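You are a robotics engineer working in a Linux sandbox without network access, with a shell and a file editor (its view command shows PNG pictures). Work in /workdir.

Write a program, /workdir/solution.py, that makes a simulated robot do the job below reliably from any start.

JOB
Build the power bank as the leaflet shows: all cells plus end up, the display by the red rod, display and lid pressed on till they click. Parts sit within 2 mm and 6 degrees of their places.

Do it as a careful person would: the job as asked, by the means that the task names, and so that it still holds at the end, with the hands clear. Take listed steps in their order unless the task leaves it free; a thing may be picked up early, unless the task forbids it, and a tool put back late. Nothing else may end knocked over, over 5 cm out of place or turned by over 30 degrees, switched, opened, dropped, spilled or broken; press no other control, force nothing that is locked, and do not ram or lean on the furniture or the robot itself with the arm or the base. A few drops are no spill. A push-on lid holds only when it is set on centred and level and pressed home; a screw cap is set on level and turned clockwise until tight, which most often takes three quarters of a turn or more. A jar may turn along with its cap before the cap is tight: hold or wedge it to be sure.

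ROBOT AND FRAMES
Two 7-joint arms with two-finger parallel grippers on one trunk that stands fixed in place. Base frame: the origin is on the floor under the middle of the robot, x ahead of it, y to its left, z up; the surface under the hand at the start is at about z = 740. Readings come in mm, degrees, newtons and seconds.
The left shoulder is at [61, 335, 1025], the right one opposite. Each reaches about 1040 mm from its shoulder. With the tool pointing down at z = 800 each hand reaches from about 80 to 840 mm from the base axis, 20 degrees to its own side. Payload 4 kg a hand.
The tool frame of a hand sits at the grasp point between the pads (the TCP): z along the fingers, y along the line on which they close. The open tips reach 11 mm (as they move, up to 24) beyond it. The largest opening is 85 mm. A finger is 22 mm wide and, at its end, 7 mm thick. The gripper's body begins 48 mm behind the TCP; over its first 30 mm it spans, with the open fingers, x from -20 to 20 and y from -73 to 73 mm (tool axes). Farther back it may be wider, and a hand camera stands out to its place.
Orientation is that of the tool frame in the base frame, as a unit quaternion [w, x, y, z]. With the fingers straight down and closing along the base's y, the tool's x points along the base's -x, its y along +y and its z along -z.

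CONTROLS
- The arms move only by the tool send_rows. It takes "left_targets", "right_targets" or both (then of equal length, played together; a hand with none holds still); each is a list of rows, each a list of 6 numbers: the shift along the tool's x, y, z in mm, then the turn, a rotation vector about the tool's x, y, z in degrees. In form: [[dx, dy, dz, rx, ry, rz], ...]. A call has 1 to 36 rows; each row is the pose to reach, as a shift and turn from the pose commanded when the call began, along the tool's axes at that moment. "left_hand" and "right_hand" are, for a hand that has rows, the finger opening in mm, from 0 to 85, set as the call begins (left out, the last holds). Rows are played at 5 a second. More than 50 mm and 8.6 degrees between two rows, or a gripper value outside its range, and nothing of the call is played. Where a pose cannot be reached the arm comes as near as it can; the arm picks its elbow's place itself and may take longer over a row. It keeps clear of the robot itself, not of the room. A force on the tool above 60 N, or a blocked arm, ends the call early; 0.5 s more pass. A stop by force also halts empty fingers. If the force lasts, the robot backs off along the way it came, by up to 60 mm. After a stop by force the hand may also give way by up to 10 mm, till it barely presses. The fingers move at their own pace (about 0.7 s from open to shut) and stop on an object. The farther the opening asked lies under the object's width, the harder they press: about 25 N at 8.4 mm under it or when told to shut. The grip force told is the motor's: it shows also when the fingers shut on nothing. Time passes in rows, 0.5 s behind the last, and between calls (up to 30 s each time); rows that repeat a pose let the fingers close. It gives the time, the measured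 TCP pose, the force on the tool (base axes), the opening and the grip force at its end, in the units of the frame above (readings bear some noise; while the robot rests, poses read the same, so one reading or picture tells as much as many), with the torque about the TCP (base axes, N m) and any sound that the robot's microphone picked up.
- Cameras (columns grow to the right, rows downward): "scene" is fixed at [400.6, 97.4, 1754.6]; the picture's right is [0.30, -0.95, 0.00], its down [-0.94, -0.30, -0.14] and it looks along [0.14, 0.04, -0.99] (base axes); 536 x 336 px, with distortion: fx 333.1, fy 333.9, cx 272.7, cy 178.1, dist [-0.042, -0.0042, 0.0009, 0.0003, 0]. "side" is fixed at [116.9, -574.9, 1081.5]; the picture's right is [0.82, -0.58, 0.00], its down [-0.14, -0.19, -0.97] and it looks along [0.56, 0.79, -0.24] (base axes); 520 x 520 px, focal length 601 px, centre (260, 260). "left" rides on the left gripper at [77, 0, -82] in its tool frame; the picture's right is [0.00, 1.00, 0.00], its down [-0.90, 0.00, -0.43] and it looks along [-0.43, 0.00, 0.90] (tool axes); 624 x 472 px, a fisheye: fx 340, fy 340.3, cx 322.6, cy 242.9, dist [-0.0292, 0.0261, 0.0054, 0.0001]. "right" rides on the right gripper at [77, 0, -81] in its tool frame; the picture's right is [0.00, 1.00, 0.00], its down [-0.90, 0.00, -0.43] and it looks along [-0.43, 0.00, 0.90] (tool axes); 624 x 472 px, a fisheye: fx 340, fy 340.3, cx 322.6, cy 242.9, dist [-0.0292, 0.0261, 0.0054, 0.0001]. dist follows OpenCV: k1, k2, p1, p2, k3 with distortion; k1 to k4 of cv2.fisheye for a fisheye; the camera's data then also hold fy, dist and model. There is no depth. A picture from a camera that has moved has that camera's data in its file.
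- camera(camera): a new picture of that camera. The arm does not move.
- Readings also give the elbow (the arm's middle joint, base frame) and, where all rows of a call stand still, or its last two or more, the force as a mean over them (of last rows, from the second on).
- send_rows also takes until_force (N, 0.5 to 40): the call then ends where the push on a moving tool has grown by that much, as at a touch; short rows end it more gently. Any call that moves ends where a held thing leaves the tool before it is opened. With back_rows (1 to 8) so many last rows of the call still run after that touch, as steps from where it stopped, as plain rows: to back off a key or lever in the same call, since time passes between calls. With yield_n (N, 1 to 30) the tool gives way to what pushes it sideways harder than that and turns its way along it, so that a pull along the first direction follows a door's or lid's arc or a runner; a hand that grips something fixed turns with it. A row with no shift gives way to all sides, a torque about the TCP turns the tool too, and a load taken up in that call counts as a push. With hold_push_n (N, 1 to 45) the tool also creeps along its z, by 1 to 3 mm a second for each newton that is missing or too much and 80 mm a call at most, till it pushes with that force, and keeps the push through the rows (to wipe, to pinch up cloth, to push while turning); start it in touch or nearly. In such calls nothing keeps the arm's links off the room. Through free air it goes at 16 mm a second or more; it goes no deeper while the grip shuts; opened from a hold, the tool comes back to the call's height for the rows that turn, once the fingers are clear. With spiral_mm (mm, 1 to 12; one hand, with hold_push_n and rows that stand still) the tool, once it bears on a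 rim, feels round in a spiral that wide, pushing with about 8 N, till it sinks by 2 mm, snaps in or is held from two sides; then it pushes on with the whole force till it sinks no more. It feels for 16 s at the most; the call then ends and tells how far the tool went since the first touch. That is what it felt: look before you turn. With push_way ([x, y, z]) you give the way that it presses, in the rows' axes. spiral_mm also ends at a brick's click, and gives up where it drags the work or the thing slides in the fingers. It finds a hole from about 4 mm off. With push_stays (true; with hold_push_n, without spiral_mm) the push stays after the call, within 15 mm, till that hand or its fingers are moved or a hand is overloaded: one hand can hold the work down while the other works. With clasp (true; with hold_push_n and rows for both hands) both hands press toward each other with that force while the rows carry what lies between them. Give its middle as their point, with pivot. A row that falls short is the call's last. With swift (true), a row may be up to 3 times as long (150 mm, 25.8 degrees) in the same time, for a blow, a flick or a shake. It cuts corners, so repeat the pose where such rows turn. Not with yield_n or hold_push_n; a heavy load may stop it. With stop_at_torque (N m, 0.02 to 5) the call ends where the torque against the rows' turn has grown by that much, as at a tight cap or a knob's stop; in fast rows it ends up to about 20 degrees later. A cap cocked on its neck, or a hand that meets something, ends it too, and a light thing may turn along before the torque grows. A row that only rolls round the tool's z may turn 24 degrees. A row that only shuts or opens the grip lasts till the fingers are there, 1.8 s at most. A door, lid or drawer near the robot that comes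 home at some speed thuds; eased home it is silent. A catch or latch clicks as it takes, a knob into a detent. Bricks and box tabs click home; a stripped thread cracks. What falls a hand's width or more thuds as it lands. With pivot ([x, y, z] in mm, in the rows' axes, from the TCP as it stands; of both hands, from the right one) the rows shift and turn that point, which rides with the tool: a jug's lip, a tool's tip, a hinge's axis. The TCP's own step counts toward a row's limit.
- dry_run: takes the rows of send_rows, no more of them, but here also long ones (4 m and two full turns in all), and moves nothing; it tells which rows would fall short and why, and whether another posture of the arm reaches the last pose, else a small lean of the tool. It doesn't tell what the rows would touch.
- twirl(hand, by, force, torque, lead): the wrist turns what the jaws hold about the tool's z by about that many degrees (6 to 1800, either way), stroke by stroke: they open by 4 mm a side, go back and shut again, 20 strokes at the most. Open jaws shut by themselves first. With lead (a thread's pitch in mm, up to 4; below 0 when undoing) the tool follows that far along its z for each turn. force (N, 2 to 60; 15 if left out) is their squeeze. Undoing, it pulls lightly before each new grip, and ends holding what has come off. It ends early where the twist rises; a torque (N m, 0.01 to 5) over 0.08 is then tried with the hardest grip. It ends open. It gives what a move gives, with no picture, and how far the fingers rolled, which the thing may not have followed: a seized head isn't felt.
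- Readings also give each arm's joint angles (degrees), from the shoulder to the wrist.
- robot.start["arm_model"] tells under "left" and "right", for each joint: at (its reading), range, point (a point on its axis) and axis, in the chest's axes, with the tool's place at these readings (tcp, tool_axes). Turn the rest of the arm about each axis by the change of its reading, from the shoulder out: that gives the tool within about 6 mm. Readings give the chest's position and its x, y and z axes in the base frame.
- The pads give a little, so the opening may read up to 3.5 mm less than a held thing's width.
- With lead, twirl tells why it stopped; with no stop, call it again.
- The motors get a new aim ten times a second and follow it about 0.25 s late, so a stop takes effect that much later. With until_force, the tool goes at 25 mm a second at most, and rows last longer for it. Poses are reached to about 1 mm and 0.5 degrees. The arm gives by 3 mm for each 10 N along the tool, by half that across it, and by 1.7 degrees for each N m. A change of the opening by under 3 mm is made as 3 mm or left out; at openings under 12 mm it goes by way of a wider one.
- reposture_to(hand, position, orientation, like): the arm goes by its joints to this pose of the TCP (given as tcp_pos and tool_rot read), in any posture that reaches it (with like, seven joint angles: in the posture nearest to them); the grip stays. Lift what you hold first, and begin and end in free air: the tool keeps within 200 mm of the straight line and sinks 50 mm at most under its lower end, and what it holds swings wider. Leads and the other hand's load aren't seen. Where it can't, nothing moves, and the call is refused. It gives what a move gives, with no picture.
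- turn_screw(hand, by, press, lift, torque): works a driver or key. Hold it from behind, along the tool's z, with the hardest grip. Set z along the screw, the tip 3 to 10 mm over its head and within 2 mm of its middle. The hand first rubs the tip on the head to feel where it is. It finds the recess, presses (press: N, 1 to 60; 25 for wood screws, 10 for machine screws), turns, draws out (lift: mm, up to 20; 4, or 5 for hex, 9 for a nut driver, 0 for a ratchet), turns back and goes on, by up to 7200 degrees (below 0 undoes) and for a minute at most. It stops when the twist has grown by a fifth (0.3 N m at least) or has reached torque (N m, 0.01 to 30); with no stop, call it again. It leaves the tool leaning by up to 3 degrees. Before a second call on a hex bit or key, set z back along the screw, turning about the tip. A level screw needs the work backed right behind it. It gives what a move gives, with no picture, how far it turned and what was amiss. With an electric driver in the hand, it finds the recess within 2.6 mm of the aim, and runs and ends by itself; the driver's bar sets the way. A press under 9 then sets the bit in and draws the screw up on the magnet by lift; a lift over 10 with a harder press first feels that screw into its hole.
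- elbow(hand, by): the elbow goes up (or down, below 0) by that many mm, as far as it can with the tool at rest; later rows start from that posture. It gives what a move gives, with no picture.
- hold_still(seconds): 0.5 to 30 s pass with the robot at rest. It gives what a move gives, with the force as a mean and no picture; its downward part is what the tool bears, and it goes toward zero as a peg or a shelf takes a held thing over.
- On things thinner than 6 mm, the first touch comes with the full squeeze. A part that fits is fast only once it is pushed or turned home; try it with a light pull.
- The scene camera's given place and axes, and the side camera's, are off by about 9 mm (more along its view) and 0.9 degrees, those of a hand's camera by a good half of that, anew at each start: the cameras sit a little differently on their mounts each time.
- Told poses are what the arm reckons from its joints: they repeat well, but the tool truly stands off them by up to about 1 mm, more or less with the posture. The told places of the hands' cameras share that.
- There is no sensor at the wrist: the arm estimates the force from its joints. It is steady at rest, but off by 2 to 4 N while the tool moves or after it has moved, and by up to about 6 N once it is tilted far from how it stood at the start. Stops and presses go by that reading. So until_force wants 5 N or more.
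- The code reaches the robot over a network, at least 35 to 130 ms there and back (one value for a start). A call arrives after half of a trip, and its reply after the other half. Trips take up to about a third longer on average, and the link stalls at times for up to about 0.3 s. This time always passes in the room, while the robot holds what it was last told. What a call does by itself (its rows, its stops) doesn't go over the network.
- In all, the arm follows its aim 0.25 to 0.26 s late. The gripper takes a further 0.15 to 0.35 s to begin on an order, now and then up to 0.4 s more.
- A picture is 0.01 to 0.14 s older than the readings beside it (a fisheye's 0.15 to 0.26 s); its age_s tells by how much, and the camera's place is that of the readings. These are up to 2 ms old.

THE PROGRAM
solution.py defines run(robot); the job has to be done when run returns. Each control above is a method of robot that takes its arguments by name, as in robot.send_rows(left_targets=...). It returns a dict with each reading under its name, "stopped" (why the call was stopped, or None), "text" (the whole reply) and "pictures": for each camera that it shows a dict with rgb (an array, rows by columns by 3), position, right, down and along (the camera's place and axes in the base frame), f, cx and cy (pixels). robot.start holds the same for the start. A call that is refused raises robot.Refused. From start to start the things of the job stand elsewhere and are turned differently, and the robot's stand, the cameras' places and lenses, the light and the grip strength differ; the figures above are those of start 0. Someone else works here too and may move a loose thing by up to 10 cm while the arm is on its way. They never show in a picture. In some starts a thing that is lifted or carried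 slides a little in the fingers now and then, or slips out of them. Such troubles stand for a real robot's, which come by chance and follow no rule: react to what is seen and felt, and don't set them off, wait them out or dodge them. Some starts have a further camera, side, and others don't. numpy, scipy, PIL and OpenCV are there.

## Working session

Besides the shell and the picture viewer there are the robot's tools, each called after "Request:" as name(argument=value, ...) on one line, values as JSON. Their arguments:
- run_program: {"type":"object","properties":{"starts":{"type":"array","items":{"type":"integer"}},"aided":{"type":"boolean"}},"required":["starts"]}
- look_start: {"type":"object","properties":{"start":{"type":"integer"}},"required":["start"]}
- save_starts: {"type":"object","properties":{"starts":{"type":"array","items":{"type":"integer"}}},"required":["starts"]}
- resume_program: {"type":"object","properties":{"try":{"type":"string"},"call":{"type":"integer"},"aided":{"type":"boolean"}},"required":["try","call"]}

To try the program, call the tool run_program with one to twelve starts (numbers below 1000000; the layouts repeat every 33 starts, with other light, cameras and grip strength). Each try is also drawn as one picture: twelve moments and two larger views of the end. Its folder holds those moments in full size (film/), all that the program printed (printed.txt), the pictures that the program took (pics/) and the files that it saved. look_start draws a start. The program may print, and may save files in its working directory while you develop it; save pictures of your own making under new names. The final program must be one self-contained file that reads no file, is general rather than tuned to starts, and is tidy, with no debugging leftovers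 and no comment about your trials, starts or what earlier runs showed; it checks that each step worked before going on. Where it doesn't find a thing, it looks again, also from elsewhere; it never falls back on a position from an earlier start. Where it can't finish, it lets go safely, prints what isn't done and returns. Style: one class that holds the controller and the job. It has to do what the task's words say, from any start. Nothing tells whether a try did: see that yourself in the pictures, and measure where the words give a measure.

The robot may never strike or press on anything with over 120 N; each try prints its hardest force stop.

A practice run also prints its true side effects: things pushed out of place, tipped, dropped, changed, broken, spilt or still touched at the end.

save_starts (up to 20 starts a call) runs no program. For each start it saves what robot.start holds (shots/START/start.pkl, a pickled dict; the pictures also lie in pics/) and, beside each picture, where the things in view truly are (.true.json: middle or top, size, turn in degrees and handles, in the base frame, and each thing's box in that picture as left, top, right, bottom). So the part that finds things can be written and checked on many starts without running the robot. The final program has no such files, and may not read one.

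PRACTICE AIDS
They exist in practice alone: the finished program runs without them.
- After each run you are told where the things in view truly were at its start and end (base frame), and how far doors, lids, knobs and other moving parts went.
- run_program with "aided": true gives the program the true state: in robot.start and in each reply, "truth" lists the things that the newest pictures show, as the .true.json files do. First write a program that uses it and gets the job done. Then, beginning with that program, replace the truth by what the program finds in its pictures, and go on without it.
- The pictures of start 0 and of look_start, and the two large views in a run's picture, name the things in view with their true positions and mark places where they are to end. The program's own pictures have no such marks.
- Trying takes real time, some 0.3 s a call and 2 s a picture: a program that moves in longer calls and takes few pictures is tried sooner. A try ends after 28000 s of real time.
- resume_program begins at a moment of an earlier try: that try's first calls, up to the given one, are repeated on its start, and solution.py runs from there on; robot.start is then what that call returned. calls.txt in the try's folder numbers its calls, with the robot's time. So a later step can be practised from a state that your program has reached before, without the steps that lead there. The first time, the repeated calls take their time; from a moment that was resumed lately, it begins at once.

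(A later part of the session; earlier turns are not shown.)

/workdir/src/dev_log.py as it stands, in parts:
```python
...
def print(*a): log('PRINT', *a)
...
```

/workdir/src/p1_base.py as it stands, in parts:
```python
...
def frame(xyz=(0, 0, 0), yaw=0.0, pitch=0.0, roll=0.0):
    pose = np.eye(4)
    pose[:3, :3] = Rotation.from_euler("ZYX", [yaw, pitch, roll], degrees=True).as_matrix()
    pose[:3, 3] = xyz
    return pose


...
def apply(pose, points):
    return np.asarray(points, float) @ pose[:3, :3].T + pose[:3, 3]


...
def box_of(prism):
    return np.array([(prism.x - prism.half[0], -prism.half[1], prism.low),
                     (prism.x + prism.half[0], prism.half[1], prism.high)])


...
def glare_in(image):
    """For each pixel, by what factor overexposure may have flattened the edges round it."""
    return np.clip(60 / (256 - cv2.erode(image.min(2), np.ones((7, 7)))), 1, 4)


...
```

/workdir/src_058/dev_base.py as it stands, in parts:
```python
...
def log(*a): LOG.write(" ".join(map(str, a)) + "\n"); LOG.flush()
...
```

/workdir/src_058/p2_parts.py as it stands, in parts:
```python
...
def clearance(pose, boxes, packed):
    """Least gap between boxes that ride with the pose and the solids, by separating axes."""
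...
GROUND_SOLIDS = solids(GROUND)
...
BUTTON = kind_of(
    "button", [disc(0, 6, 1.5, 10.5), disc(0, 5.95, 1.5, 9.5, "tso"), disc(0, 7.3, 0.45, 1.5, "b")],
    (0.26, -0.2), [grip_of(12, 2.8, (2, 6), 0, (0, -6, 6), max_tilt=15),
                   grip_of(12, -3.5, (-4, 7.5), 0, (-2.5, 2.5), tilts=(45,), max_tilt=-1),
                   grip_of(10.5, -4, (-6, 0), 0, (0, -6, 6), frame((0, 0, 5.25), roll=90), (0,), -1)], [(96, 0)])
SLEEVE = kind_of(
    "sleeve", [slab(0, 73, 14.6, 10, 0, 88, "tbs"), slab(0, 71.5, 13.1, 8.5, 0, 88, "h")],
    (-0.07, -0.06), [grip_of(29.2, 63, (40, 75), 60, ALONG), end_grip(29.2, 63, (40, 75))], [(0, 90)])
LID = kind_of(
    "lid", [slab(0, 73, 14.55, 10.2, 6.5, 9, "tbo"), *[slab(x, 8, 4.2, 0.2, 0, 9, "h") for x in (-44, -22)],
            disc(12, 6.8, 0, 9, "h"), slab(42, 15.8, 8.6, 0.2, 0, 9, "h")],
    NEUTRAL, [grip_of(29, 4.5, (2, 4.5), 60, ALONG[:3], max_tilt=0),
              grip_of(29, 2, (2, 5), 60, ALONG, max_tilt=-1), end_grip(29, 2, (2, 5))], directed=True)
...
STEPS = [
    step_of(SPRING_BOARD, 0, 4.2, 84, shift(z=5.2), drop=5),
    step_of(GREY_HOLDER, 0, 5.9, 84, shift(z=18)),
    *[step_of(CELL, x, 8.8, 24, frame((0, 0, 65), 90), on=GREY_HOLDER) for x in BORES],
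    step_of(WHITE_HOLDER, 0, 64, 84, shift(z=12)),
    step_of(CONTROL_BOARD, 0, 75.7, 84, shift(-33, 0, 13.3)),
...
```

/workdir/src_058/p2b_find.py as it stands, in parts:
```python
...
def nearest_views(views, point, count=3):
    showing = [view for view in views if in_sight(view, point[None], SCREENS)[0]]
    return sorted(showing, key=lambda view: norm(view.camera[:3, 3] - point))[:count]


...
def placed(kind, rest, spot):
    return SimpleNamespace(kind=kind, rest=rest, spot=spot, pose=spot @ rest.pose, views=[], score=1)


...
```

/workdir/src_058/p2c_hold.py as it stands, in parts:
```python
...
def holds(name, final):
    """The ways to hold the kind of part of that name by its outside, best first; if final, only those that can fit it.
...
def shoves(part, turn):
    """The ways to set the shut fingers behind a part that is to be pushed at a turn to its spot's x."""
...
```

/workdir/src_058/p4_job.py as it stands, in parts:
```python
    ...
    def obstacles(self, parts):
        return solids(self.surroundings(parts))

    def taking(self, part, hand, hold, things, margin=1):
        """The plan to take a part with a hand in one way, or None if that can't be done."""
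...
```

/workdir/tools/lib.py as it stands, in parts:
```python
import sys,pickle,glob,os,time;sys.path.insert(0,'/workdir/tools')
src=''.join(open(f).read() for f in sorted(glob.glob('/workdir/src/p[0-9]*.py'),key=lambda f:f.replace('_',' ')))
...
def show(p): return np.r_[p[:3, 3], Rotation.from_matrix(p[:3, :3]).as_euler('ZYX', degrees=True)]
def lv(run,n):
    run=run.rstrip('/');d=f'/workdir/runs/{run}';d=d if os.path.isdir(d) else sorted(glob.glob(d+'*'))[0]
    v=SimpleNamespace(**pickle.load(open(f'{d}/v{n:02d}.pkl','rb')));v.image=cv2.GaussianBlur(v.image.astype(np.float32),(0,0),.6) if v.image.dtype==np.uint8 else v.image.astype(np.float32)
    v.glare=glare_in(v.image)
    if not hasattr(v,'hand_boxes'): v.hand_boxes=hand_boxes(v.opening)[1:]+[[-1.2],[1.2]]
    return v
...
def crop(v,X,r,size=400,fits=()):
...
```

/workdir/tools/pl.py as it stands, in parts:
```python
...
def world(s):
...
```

```bash
cd /workdir; cat > /tmp/e4.py <<'E'
import sys; sys.path.insert(0,'/workdir/tools'); from ed import *
rep('np.clip(60 / (256 - cv2.erode(image.min(2), np.ones((7, 7)))), 1, 4)','np.clip(80 / (256 - cv2.erode(image.min(2), np.ones((7, 7)))), 1, 5)')
E
python3 /tmp/e4.py; cd tools; cat drop.py; export OMP_NUM_THREADS=1 OPENBLAS_NUM_THREADS=1; cat > t532.py <<'E'
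from pl import *
from PIL import Image
B=world(532%33);B.built=STEPS[:11];B.loose=[p for p in B.loose if p.kind in (SLEEVE,LID)]
pose=frame((-7.04,38.77,-3.19),100.99,84.01,169.39);rest=BUTTON.rests[1]
p=placed(BUTTON,rest,pose@inv(rest.pose));print(show(p.spot),pose[:3,2],apply(pose,(0,0,5.25)))
things=B.obstacles(B.loose)
print('takings',[(h.name,h.roll,hand) for h in holds('button',False) for hand in B.arms if B.taking(p,hand,h,things)][:20])
with_part=B.obstacles(B.loose+[p])
for turn in range(0,360,90):
    print(turn,[(round(h.cost),hand) for h in shoves(p,turn) for hand in B.arms if B.taking(p,hand,h,with_part)], len(list(shoves(p,turn))))
core = (box_of(BUTTON.body) + [[0.7], [-0.7]])[None]
print(clearance(p.pose,core,things),clearance(p.pose,core,GROUND_SOLIDS))
ns=[int(l.split()[1]) for l in open('/workdir/runs/058_start532/log.txt').read().split('button slipped')[1].split('STOCK')[0].splitlines() if l.startswith('  view')]
V=nearest_views([lv('058_start532',n) for n in ns],pose[:3,3],3)
Image.fromarray(np.hstack([crop(v,pose[:3,3],50) for v in V])).save('/workdir/view/a.png')
E
python3 t532.py
```

```text
from pl import *
# planner on random landings: drop.py KIND REST N seed
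kind=KINDS[sys.argv[1]];rest=kind.rests[int(sys.argv[2])];rng=np.random.default_rng(int(sys.argv[4]));n=0;fails=0
while n<int(sys.argv[3]):
    s=int(rng.integers(33));B=world(s);k=int(rng.choice([i for i,st in enumerate(STEPS) if st.kind is kind]))
    for st in STEPS[:k]:
        c=[p for p in B.loose if p.kind is st.kind];B.loose=without(B.loose,c[rng.integers(len(c))])
    B.built=STEPS[:k];c=[p for p in B.loose if p.kind is kind];p=c[rng.integers(len(c))];B.loose=without(B.loose,p)
    u=rng.random();xy=p.spot[:2,3]*u+np.array([0,40*rng.choice([-1,1])])*(1-u)+rng.normal(0,30,2);spot=frame((*xy,0),rng.uniform(0,360))
    if len(sys.argv)>5: spot=frame((rng.normal(0,25),rng.choice([-1,1])*rng.uniform(33,55),0),rng.choice([0,180])+rng.normal(0,5));xy=spot[:2,3]
    th=B.surroundings(B.loose);G=[g for g in settled(spot,rest.foot,th) if clearance(g@rest.pose,(box_of(kind.body)+[[.3],[-.3]])[None],solids(th+GROUND))>-.1]
    if not G: continue
    g=min(G,key=lambda g:g[2,3]);q=placed(kind,rest,g)
    if kind is CELL and lean(g)>.5: continue
    gap=clearance(q.pose,box_of(kind.body)[None],solids(th))
    if gap>20 or (len(sys.argv)>5 and lean(g)>1): continue
    B.loose=[o for o in B.loose if o.kind is not kind or np.hypot(*(o.spot[:2,3]-xy))<0]+[q] if kind is not CELL else B.loose+[q]
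    n+=1;t0=time.time();pl=B.plan_for(q,without(B.loose,q))
    if not pl:
        B2=[o for o in B.loose if o.kind is not kind or o is q];old=B.loose;B.loose=B2;pl=B.choose(STEPS[k]);B.loose=old;tag='(later)'
    else: tag=''
    fails+=not pl
    print(s,k,show(g).round(),'gap %.0f'%gap,tag,pl and (pl.part.kind.name,d(pl),round(pl.cost),pl.moved and pl.moved.rest.upright or ''),'%.0fs'%(time.time()-t0),flush=True)
print('fails',fails,n)
[ -4.99  33.95 -10.24 -68.46  -0.11   1.1 ] [ 0.37 -0.92 -0.1 ] [-5.11 33.92 -3.73]
takings []
0 [(25, 'left'), (25, 'left')] 40
90 [] 40
180 [] 40
270 [(22, 'left'), (22, 'left')] 40
2.7070468610113103 0.931909102898274
```

View /workdir/view/a.png

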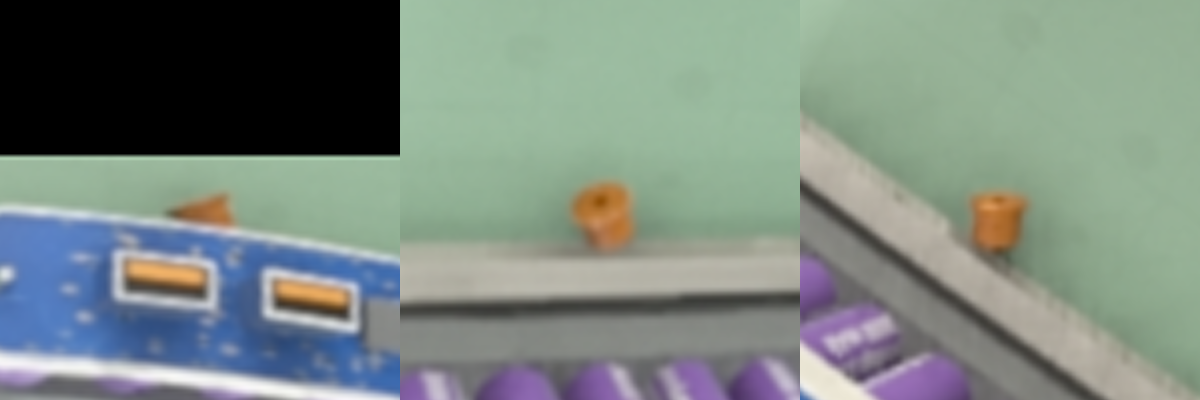

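```bash
cd /workdir; bash tools/mk.sh; wc -l src/p*.py; cat src/p5_exec.py
```

```text
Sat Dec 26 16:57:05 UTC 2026
  284 src/p1_base.py
   72 src/p1b_search.py
  192 src/p2_parts.py
  186 src/p2b_find.py
   79 src/p2c_hold.py
  316 src/p3_ctl.py
  136 src/p4_job.py
  353 src/p5_exec.py
 1618 total
    # ------------------------------------------------------------ handling

    def blockers(self, but=None):
        """What may hide things from the camera: the cell rings and the parts, wherever they are."""
        parts = [(part.pose, part.kind) for part in without(self.loose + self.built, but)]
        if self.load:
            parts.append((self.tool @ self.load.pose, self.load.kind))
        return [(shift(), RING_BOXES)] + [(pose, box_of(kind.body) + [[-0.3], [0.3]]) for pose, kind in parts]

    def review(self, part):
        """Fits a loose part anew, from where the hand is or else from other sides; tells whether it is still there.

        Where it is gone, the pictures are searched for it.
        """
        self.loose, views = without(self.loose, part), []
        for twist in (None, 110, 250):
            views.append(self.view_from(part.spot[:3, 3], twist) if twist else self.look())
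            found = examine(views[-1:], part.kind, part.rest, part.spot, self.surroundings(self.loose),
                            self.blockers(), part.views)
            if found.shows:
                vars(part).update(vars(found))
                self.loose.append(part)
                return True
            self.take_stock(views, part.spot[:2, 3], (180, 180))
            if not self.missing(part.kind):
                break
        self.vacant.append(part)
        return False

    def refit_load(self, view, along, down, pitch, shifts, blockers=()):
        """Finds how the load sits in the fingers, by about so much off one of the shifts, the likeliest first;
        tells whether it shows there."""
        load = self.load
        pivot = apply(inv(load.pose), (0, 0, tip_length(load.hold.width) - 3))
        spread = (along, 0.3, down, 0.5 + abs(load.hold.roll) / 2, pitch, 0.5)
        fits = [fit([view], load.kind.model, shift(*way) @ view.tool @ load.pose, spread,
                    blockers=blockers, pivot=pivot) for way in shifts]
        found = fits[np.argmax([other.score - rank / 120 for rank, other in enumerate(fits)])]
        if found.score > 0.3:
            load.pose = inv(view.tool) @ found.pose
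        return found.score > 0.3

    def check_load(self, view):
        body = self.load.kind.body
        slides = np.outer(np.arange(0, min(body.high + 5, 29), 2.5), (0, 0, -1))
        return self.refit_load(view, 0.3 if body.half[0] < 20 else 1, 1.5, 1.5, slides)

    def approach(self, plan):
        """Brings the fingers to just above a part; returns False instead if it lies otherwise than the plan had it."""
        part, hold = plan.part, plan.hold
        self.use(plan.hand)
        planned = part.pose @ hold.twin @ hold.lead
        self.travel(self.raised(planned @ shift(z=-80 * (lean(planned) > 35))), grip=85)
        if not self.review(part):
            return False
        lead = part.pose @ hold.twin @ hold.lead
        if np.abs(to_row(inv(planned) @ lead)).max() > 8 or not self.taking(
                part, self.hand, hold, self.obstacles(without(self.loose, part)), 0.3):
            return False
        self.tried.append(part.pose @ hold.twin @ hold.approach)
        self.travel(self.raised(lead), grip=hold.opening)
        if self.feel(self.raised(lead, top_of(part) + 10), 9):
            raise RuntimeError(f"the fingers met something above the {part.kind.name}")
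        return True

    def go_beside(self, part, goal):
        if self.feel(goal, 9) and norm(self.tool[:3, 3] - goal[:3, 3]) > 2.5:
            raise RuntimeError(f"the fingers met something beside the {part.kind.name}")

    def shove(self, plan):
        """Pushes a part along the bench."""
        tool = plan.part.pose @ plan.hold.approach
        self.loose = without(self.loose, plan.part)
        self.go_beside(plan.part, tool)
        self.feel(shift(*plan.push) @ tool, 8, 4)
        self.move(shift(*-5 * plan.push / norm(plan.push)) @ self.tool)
        self.move(self.raised(self.arm.aim))
        place = plan.moved.spot[:3, 3]
        self.take_stock([self.view_from(place, twist) for twist in (110, 250)], place[:2], (180, 180))

    def take(self, plan):
        """Picks up the part under the fingers; returns False without it if it does not show there."""
        part, hold, name = plan.part, plan.hold, plan.part.kind.name
        lead, tool = (part.pose @ hold.twin @ pose for pose in (hold.lead, hold.approach))
        view, blockers = self.look(), self.blockers(part)
        near = fit([view], part.kind.model, part.pose, (1, 1, 0.5, 0.5, 0.5, 0.7), blockers=blockers)
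        if (near.score < 0.3 or norm(near.pose[:3, 3] - part.pose[:3, 3]) > 2.5
                or looks_reversed([view], part.kind, near.pose, blockers)):
            self.review(part)
            return False
        self.loose = without(self.loose, part)
        for goal in (lead, tool) if hold.swings else (tool,):
            self.go_beside(part, goal)
        self.move(grip=max(hold.width - 2, 0))
        self.move(grip=0)
        if not -3 < self.opening - hold.width < (15 if hold.swings else 2):
            raise RuntimeError(f"the fingers missed the {name}")
        dx, _, dz = (inv(self.tool) @ tool)[:3, 3]
        self.load = SimpleNamespace(kind=part.kind, hold=hold, pose=shift(dx, 0, dz) @ inv(hold.tool))
        hops = np.outer((0, -1, 1), tool[:3, 0])
        if not (hold.swings or self.refit_load(self.look(), 0.7, 0.5, 0.5, hops, blockers)):
            self.let_go()
            return False
        self.move(shift(z=70 if hold.swings else 15) @ self.arm.aim, step=4 if hold.swings else 8)
        return True

    def way_over(self, things, *corners):
        """Poses by way of level corners, raised no more than the things ask, with room for the load to sag."""
        load, heights = self.load, []
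        riders = (shift(), hand_boxes(load.hold.width)), (load.pose, np.array(list(map(box_of, load.kind.solids))))
        path = [corners[0], *[pose for ends in zip(corners, corners[1:]) for pose in self.between(*ends, 20)]]
        for pose in path:
            pose = self.raised(pose, 0)
            while pose[2, 3] < 200 and any(clearance(pose @ rider, boxes, things) < 9 for rider, boxes in riders):
                pose = shift(z=6) @ pose
            heights.append(pose[2, 3] + SAG)
        return [shift(z=height - pose[2, 3]) @ pose for pose, height in zip(path, maximum_filter1d(heights, 3))]

    def carry(self, goal):
        """Takes the load slowly to a pose, by the way that keeps it lowest and farthest from the bench's edge."""
        goal, things = self.carrying(goal), self.obstacles(self.loose)
        level = min(self.arm.aim[2, 3], goal[2, 3]) - SAG
        start, end = (shift(z=level - pose[2, 3]) @ pose for pose in (self.arm.aim, goal))
        line, (dx, dy, _) = self.between(start, end, 20), (end - start)[:3, 3]
        middle = frame((start + end)[:3, 3] / 2, np.degrees(np.arctan2(dy, dx)))
        vias = [shift(*apply(middle, (0, side, 0)) - turned[:3, 3]) @ turned
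                for turned in (line[len(line) // 2], start, end) for side in (0, 60, -60, 130, -130)]

        def risk(way):
            _, y, z = np.array([(row @ self.load.pose)[:3, 3] for row in self.route([*way, goal], 13)]).T
            return np.sum((z - TABLE) ** 2 + np.minimum(y + 60, 0) ** 2)

        for way in sorted((self.way_over(things, start, via, end) for via in vias), key=risk):
            if all(self.reaches(self.hand, pose, REACH + 5) for pose in self.route(way, 24)):
                return self.move(*way, goal, step=13)
        self.travel(goal)

    def carrying(self, pose):
        """The tool pose that brings the load to a pose."""
        return pose @ inv(self.load.pose)

    def let_go(self):
        """Opens the fingers a little and draws them up."""
        self.load = None
        self.move(grip=min(85, self.opening + 10))
        self.move(shift(z=25) @ self.arm.aim, step=13)
        self.move(self.raised(shift(z=25) @ self.arm.aim))

    def set_down(self, goal, moved):
        """Lets go of the load at a goal on the mat, where it comes to rest as the moved part."""
        self.carry(shift(z=30) @ goal)
        self.check_load(self.look())
        self.move(self.carrying(shift(z=30) @ goal))
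        self.feel(self.carrying(shift(z=10) @ goal), 9)
        self.feel(self.carrying(shift(z=-1) @ goal), 6, 2)
        self.let_go()
        self.loose.append(moved)

    def stack_in(self, view, base=None):
        """Where a view shows the stack, going by the jig or by one of the parts built in."""
        jig = fit([view], JIG, shift(), (1, 1, 0.5, 0.1, 0.1, 0.4), (4, 3, 2, 2), self.blockers()).pose
        for step in self.built:
            if step.kind is base:
                found = fit([view], base.model, jig @ step.pose, (0.7, 0.7, 0.5, 0.3, 0.3, 0.4), (4, 3, 2, 2),
                            self.blockers(step))
                return found.pose @ inv(step.pose) if found.score > 0.3 else jig
        return jig

    def lower(self, step, goal, side, nudges):
        """Lines the load up with its seat, seen from one side, and lowers it; tells whether it went home."""
        entry = step.entry - step.pose[2, 3]
        lift = max(step.entry + 9 + 0.15 * step.kind.body.high, 93) - step.pose[2, 3]
        self.carry(shift(0, side * step.aside, lift) @ goal)
        view, held = self.look(), self.load.pose
        if not self.check_load(view):
            return False
        if step.kind is BUTTON and norm((self.load.pose - held)[:3, 3]) > 1.5:
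            # On so small a part, a slide down cannot be told from a shift to the side.
            raise RuntimeError("the button has shifted in the fingers")
        seat = self.stack_in(view, step.on) @ goal
        seat = frame(seat[:3, 3], heading(seat))

        def height():
            return (self.tool @ self.load.pose)[2, 3] - seat[2, 3] - step.drop

        def sinks(force, depth, *nudge):
            if nudge:
                self.move(self.carrying(shift(*nudge, step.drop + height() + 3) @ seat), step=3)
            self.feel(self.carrying(shift(*nudge, z=step.drop - depth) @ seat), force, 1.5)
            if height() > 2:
                self.check_load(self.look())
            if height() > 2 or step.kind is not DISPLAY:
                return height() <= 2
            # The display would fall off the tips of its pins, so it is held until it clicks or the grip gives way.
            self.press()
            self.move(self.tool)
            return self.clicked or height() < -2

        self.move(self.carrying(shift(z=lift) @ seat), step=13)
        if lift < entry + 15 or not self.feel(self.carrying(shift(z=entry + 7) @ seat), 9):
            if sinks(6, 1.5) or sinks(8, 4) or any(sinks(8, 3, *nudge) for nudge in nudges):
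                return True
        self.feel(self.raised(self.arm.aim), 15)
        return False

    def seen_seated(self, step):
        """Whether a picture from where the hand is shows the step's part in its seat."""
        self.move(grip=85)
        view = self.look()
        seat = self.stack_in(view) @ step.pose
        fits = {rise: fit([view], step.kind.model, shift(z=rise) @ seat, (0.6, 0.6, 1, 0.4, 0.3, 1),
                          blockers=self.blockers(step)) for rise in (0, 3, 6, 9)}
        found = fits[max(fits, key=lambda rise: fits[rise].score - rise / 40)]
        off = to_row(inv(seat) @ found.pose)
        return found.score > 0.35 and norm(off[:2]) < 2 and abs(off[2]) < 2 and norm(off[3:]) < 3

    def button_seated(self, step, twist):
        """Whether a picture from above, at that twist, shows the button's outline and colour on its switch."""
        view = self.view_from(step.pose[:3, 3], twist, distance=80)
        seat = self.stack_in(view) @ step.pose
        found = fit([view], BUTTON.model, seat, (0.6, 0.6, 1, 0.4, 0.3, 1), blockers=self.blockers(step))
        return (found.score > 0.35 and norm((found.pose - seat)[:2, 3]) < 2
                and off_colour([view], BUTTON, found.pose) < BUTTON.mottle)

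    def press(self, nudge=(0, 0)):
        """Pushes down without letting up, until just past a click or as hard as the stack bears.

        The push slants toward the shoulder as far as the arm gives the other way, and by the nudge.
        """
        slant = 0.14 * (nudge - frame(yaw=self.bearing(self.hand, self.tool[:3, 3]))[:2, 0])
        for _ in range(12):
            clicked = self.clicked
            self.feel(shift(*slant, -2) @ self.arm.aim, 15, 1)
            if clicked or self.reading[self.hand + "_wrist_force"][2] > 24:
                break

    def felt_seated(self, step, nudge=(0, 0)):
        """Feels with the shut finger tips whether the step's part is home; one that must click is pressed on."""
        top = step.pose @ step.touch
        tool = min((pointing(top[:3, 3], heading(top) + turn) @ shift(z=-tip_length(0)) for turn in (0, 180)),
                   key=lambda tool: abs(self.twist(self.hand, tool) - 180))
        self.travel(self.raised(tool), grip=0)
        self.feel(shift(z=5) @ tool, 9)
        touched = self.feel(shift(z=-15) @ tool, 8, 1)
        if touched and step.clicks:
            self.press(nudge)
        height = self.tool[2, 3] - tool[2, 3]
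        self.move(self.raised(shift(z=50) @ self.arm.aim))
        return self.clicked and height < 2 if step.clicks else abs(height) < 1.5

    def fit_in(self, step, goal):
        """Puts the load into its seat and makes sure of it."""
        name, over_seat = step.kind.name, self.carrying(goal)[:2, 3]
        near_side = np.copysign(1, self.tool[1, 3])
        self.clicked = False
        try:
            if not any(self.lower(step, goal, side * near_side, wide * NUDGES)
                       for side, wide in ((1, 1), (-1, 2), (1, 1.4))):
                raise RuntimeError(f"the {name} does not go into its seat")
        except RuntimeError:
            # A part that slips out right above its seat may well have dropped into it.
            if self.load or norm(self.tool[:2, 3] - over_seat) > 8:
                raise
        if step.clicks:
            self.move(shift(z=1.2) @ self.tool)
        self.let_go()
        if step.clicks:
            home = any(self.felt_seated(step, nudge) for nudge in ((0, 0), *NUDGES, *2 * NUDGES))
        elif step.kind is BUTTON:
            home = any(self.button_seated(step, twist) for twist in (180, 110, 250))
        else:
            home = self.seen_seated(step) or self.felt_seated(step)
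        if not home:
            raise RuntimeError(f"the {name} does not sit in its place")
        self.built.append(step)

    # ------------------------------------------------------------ the job

    def look_again(self, kind):
        """Takes stock anew: on the mat and, until a part of the kind shows, round it and from other sides."""
        for twist, least in ((180, 0.8), (120, 0.6), (240, 0)):
            views = []
            for spots, *region in (ON_MAT, ROUND_MAT):
                for hand in sorted(self.arms, key=lambda hand: hand != self.hand):
                    views += self.survey(hand, spots, twist)
                self.confirm(views)
                self.take_stock(views, *region, least)
                if any(part.kind is kind for part in self.loose):
                    return

    def advance(self, step):
        """Makes one move toward a step."""
        if any(map(self.missing, KINDS.values())):
            self.look_again(step.kind)
        plan = self.choose(step)
        if not plan:
            self.vacant += [part for part in self.loose if part.kind is step.kind or part.score < 0.45]
            self.loose = []
            raise RuntimeError(f"there is no way to take the {step.kind.name}")
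        if not self.approach(plan):
            return
        if plan.push is not None:
            self.shove(plan)
        elif self.take(plan):
            if plan.moved:
                self.set_down(plan.goal, plan.moved)
            else:
                self.fit_in(step, plan.goal)

    def free_hand(self):
        """Sets down what the hand holds and draws it up."""
        if not self.load:
            return self.let_go()
        kind, hold, things = self.load.kind, self.load.hold, self.obstacles(self.loose)
        for rest in kind.rests[:2]:
            for spot in self.free_spots(kind, rest, self.loose):
                moved = placed(kind, rest, spot)
                goal = self.placing(kind, self.hand, hold, release_pose(moved, hold), 15, things)
                if goal is not None:
                    return self.set_down(goal, moved)
        raise RuntimeError(f"there is no room for the {kind.name}")

    def attempt(self, action, *arguments):
        """Tries an action; tells whether it went through."""
        try:
            action(*arguments)
        except (RuntimeError, self.robot.Refused) as error:
            print("Setback:", error)
            return False
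        return True

    def complete(self, step):
        """Works at a step until it is done or has failed too often; tells whether it is done."""
        setbacks = 0
        for _ in range(14):
            if not self.attempt(self.advance, step):
                setbacks += 1
                if not any(self.attempt(self.free_hand) for _ in range(3)) or setbacks == 4:
                    break
            if self.built and self.built[-1] is step:
                return True
        return False

    def build(self):
        if any(self.attempt(self.first_look) for _ in range(2)):
            all(self.complete(step) for step in STEPS)
            self.attempt(self.travel, self.arm.park)
        for step in STEPS[len(self.built):]:
            print("Not fitted:", step.kind.name)


def run(robot):
    PowerBankBuilder(robot).build()
```

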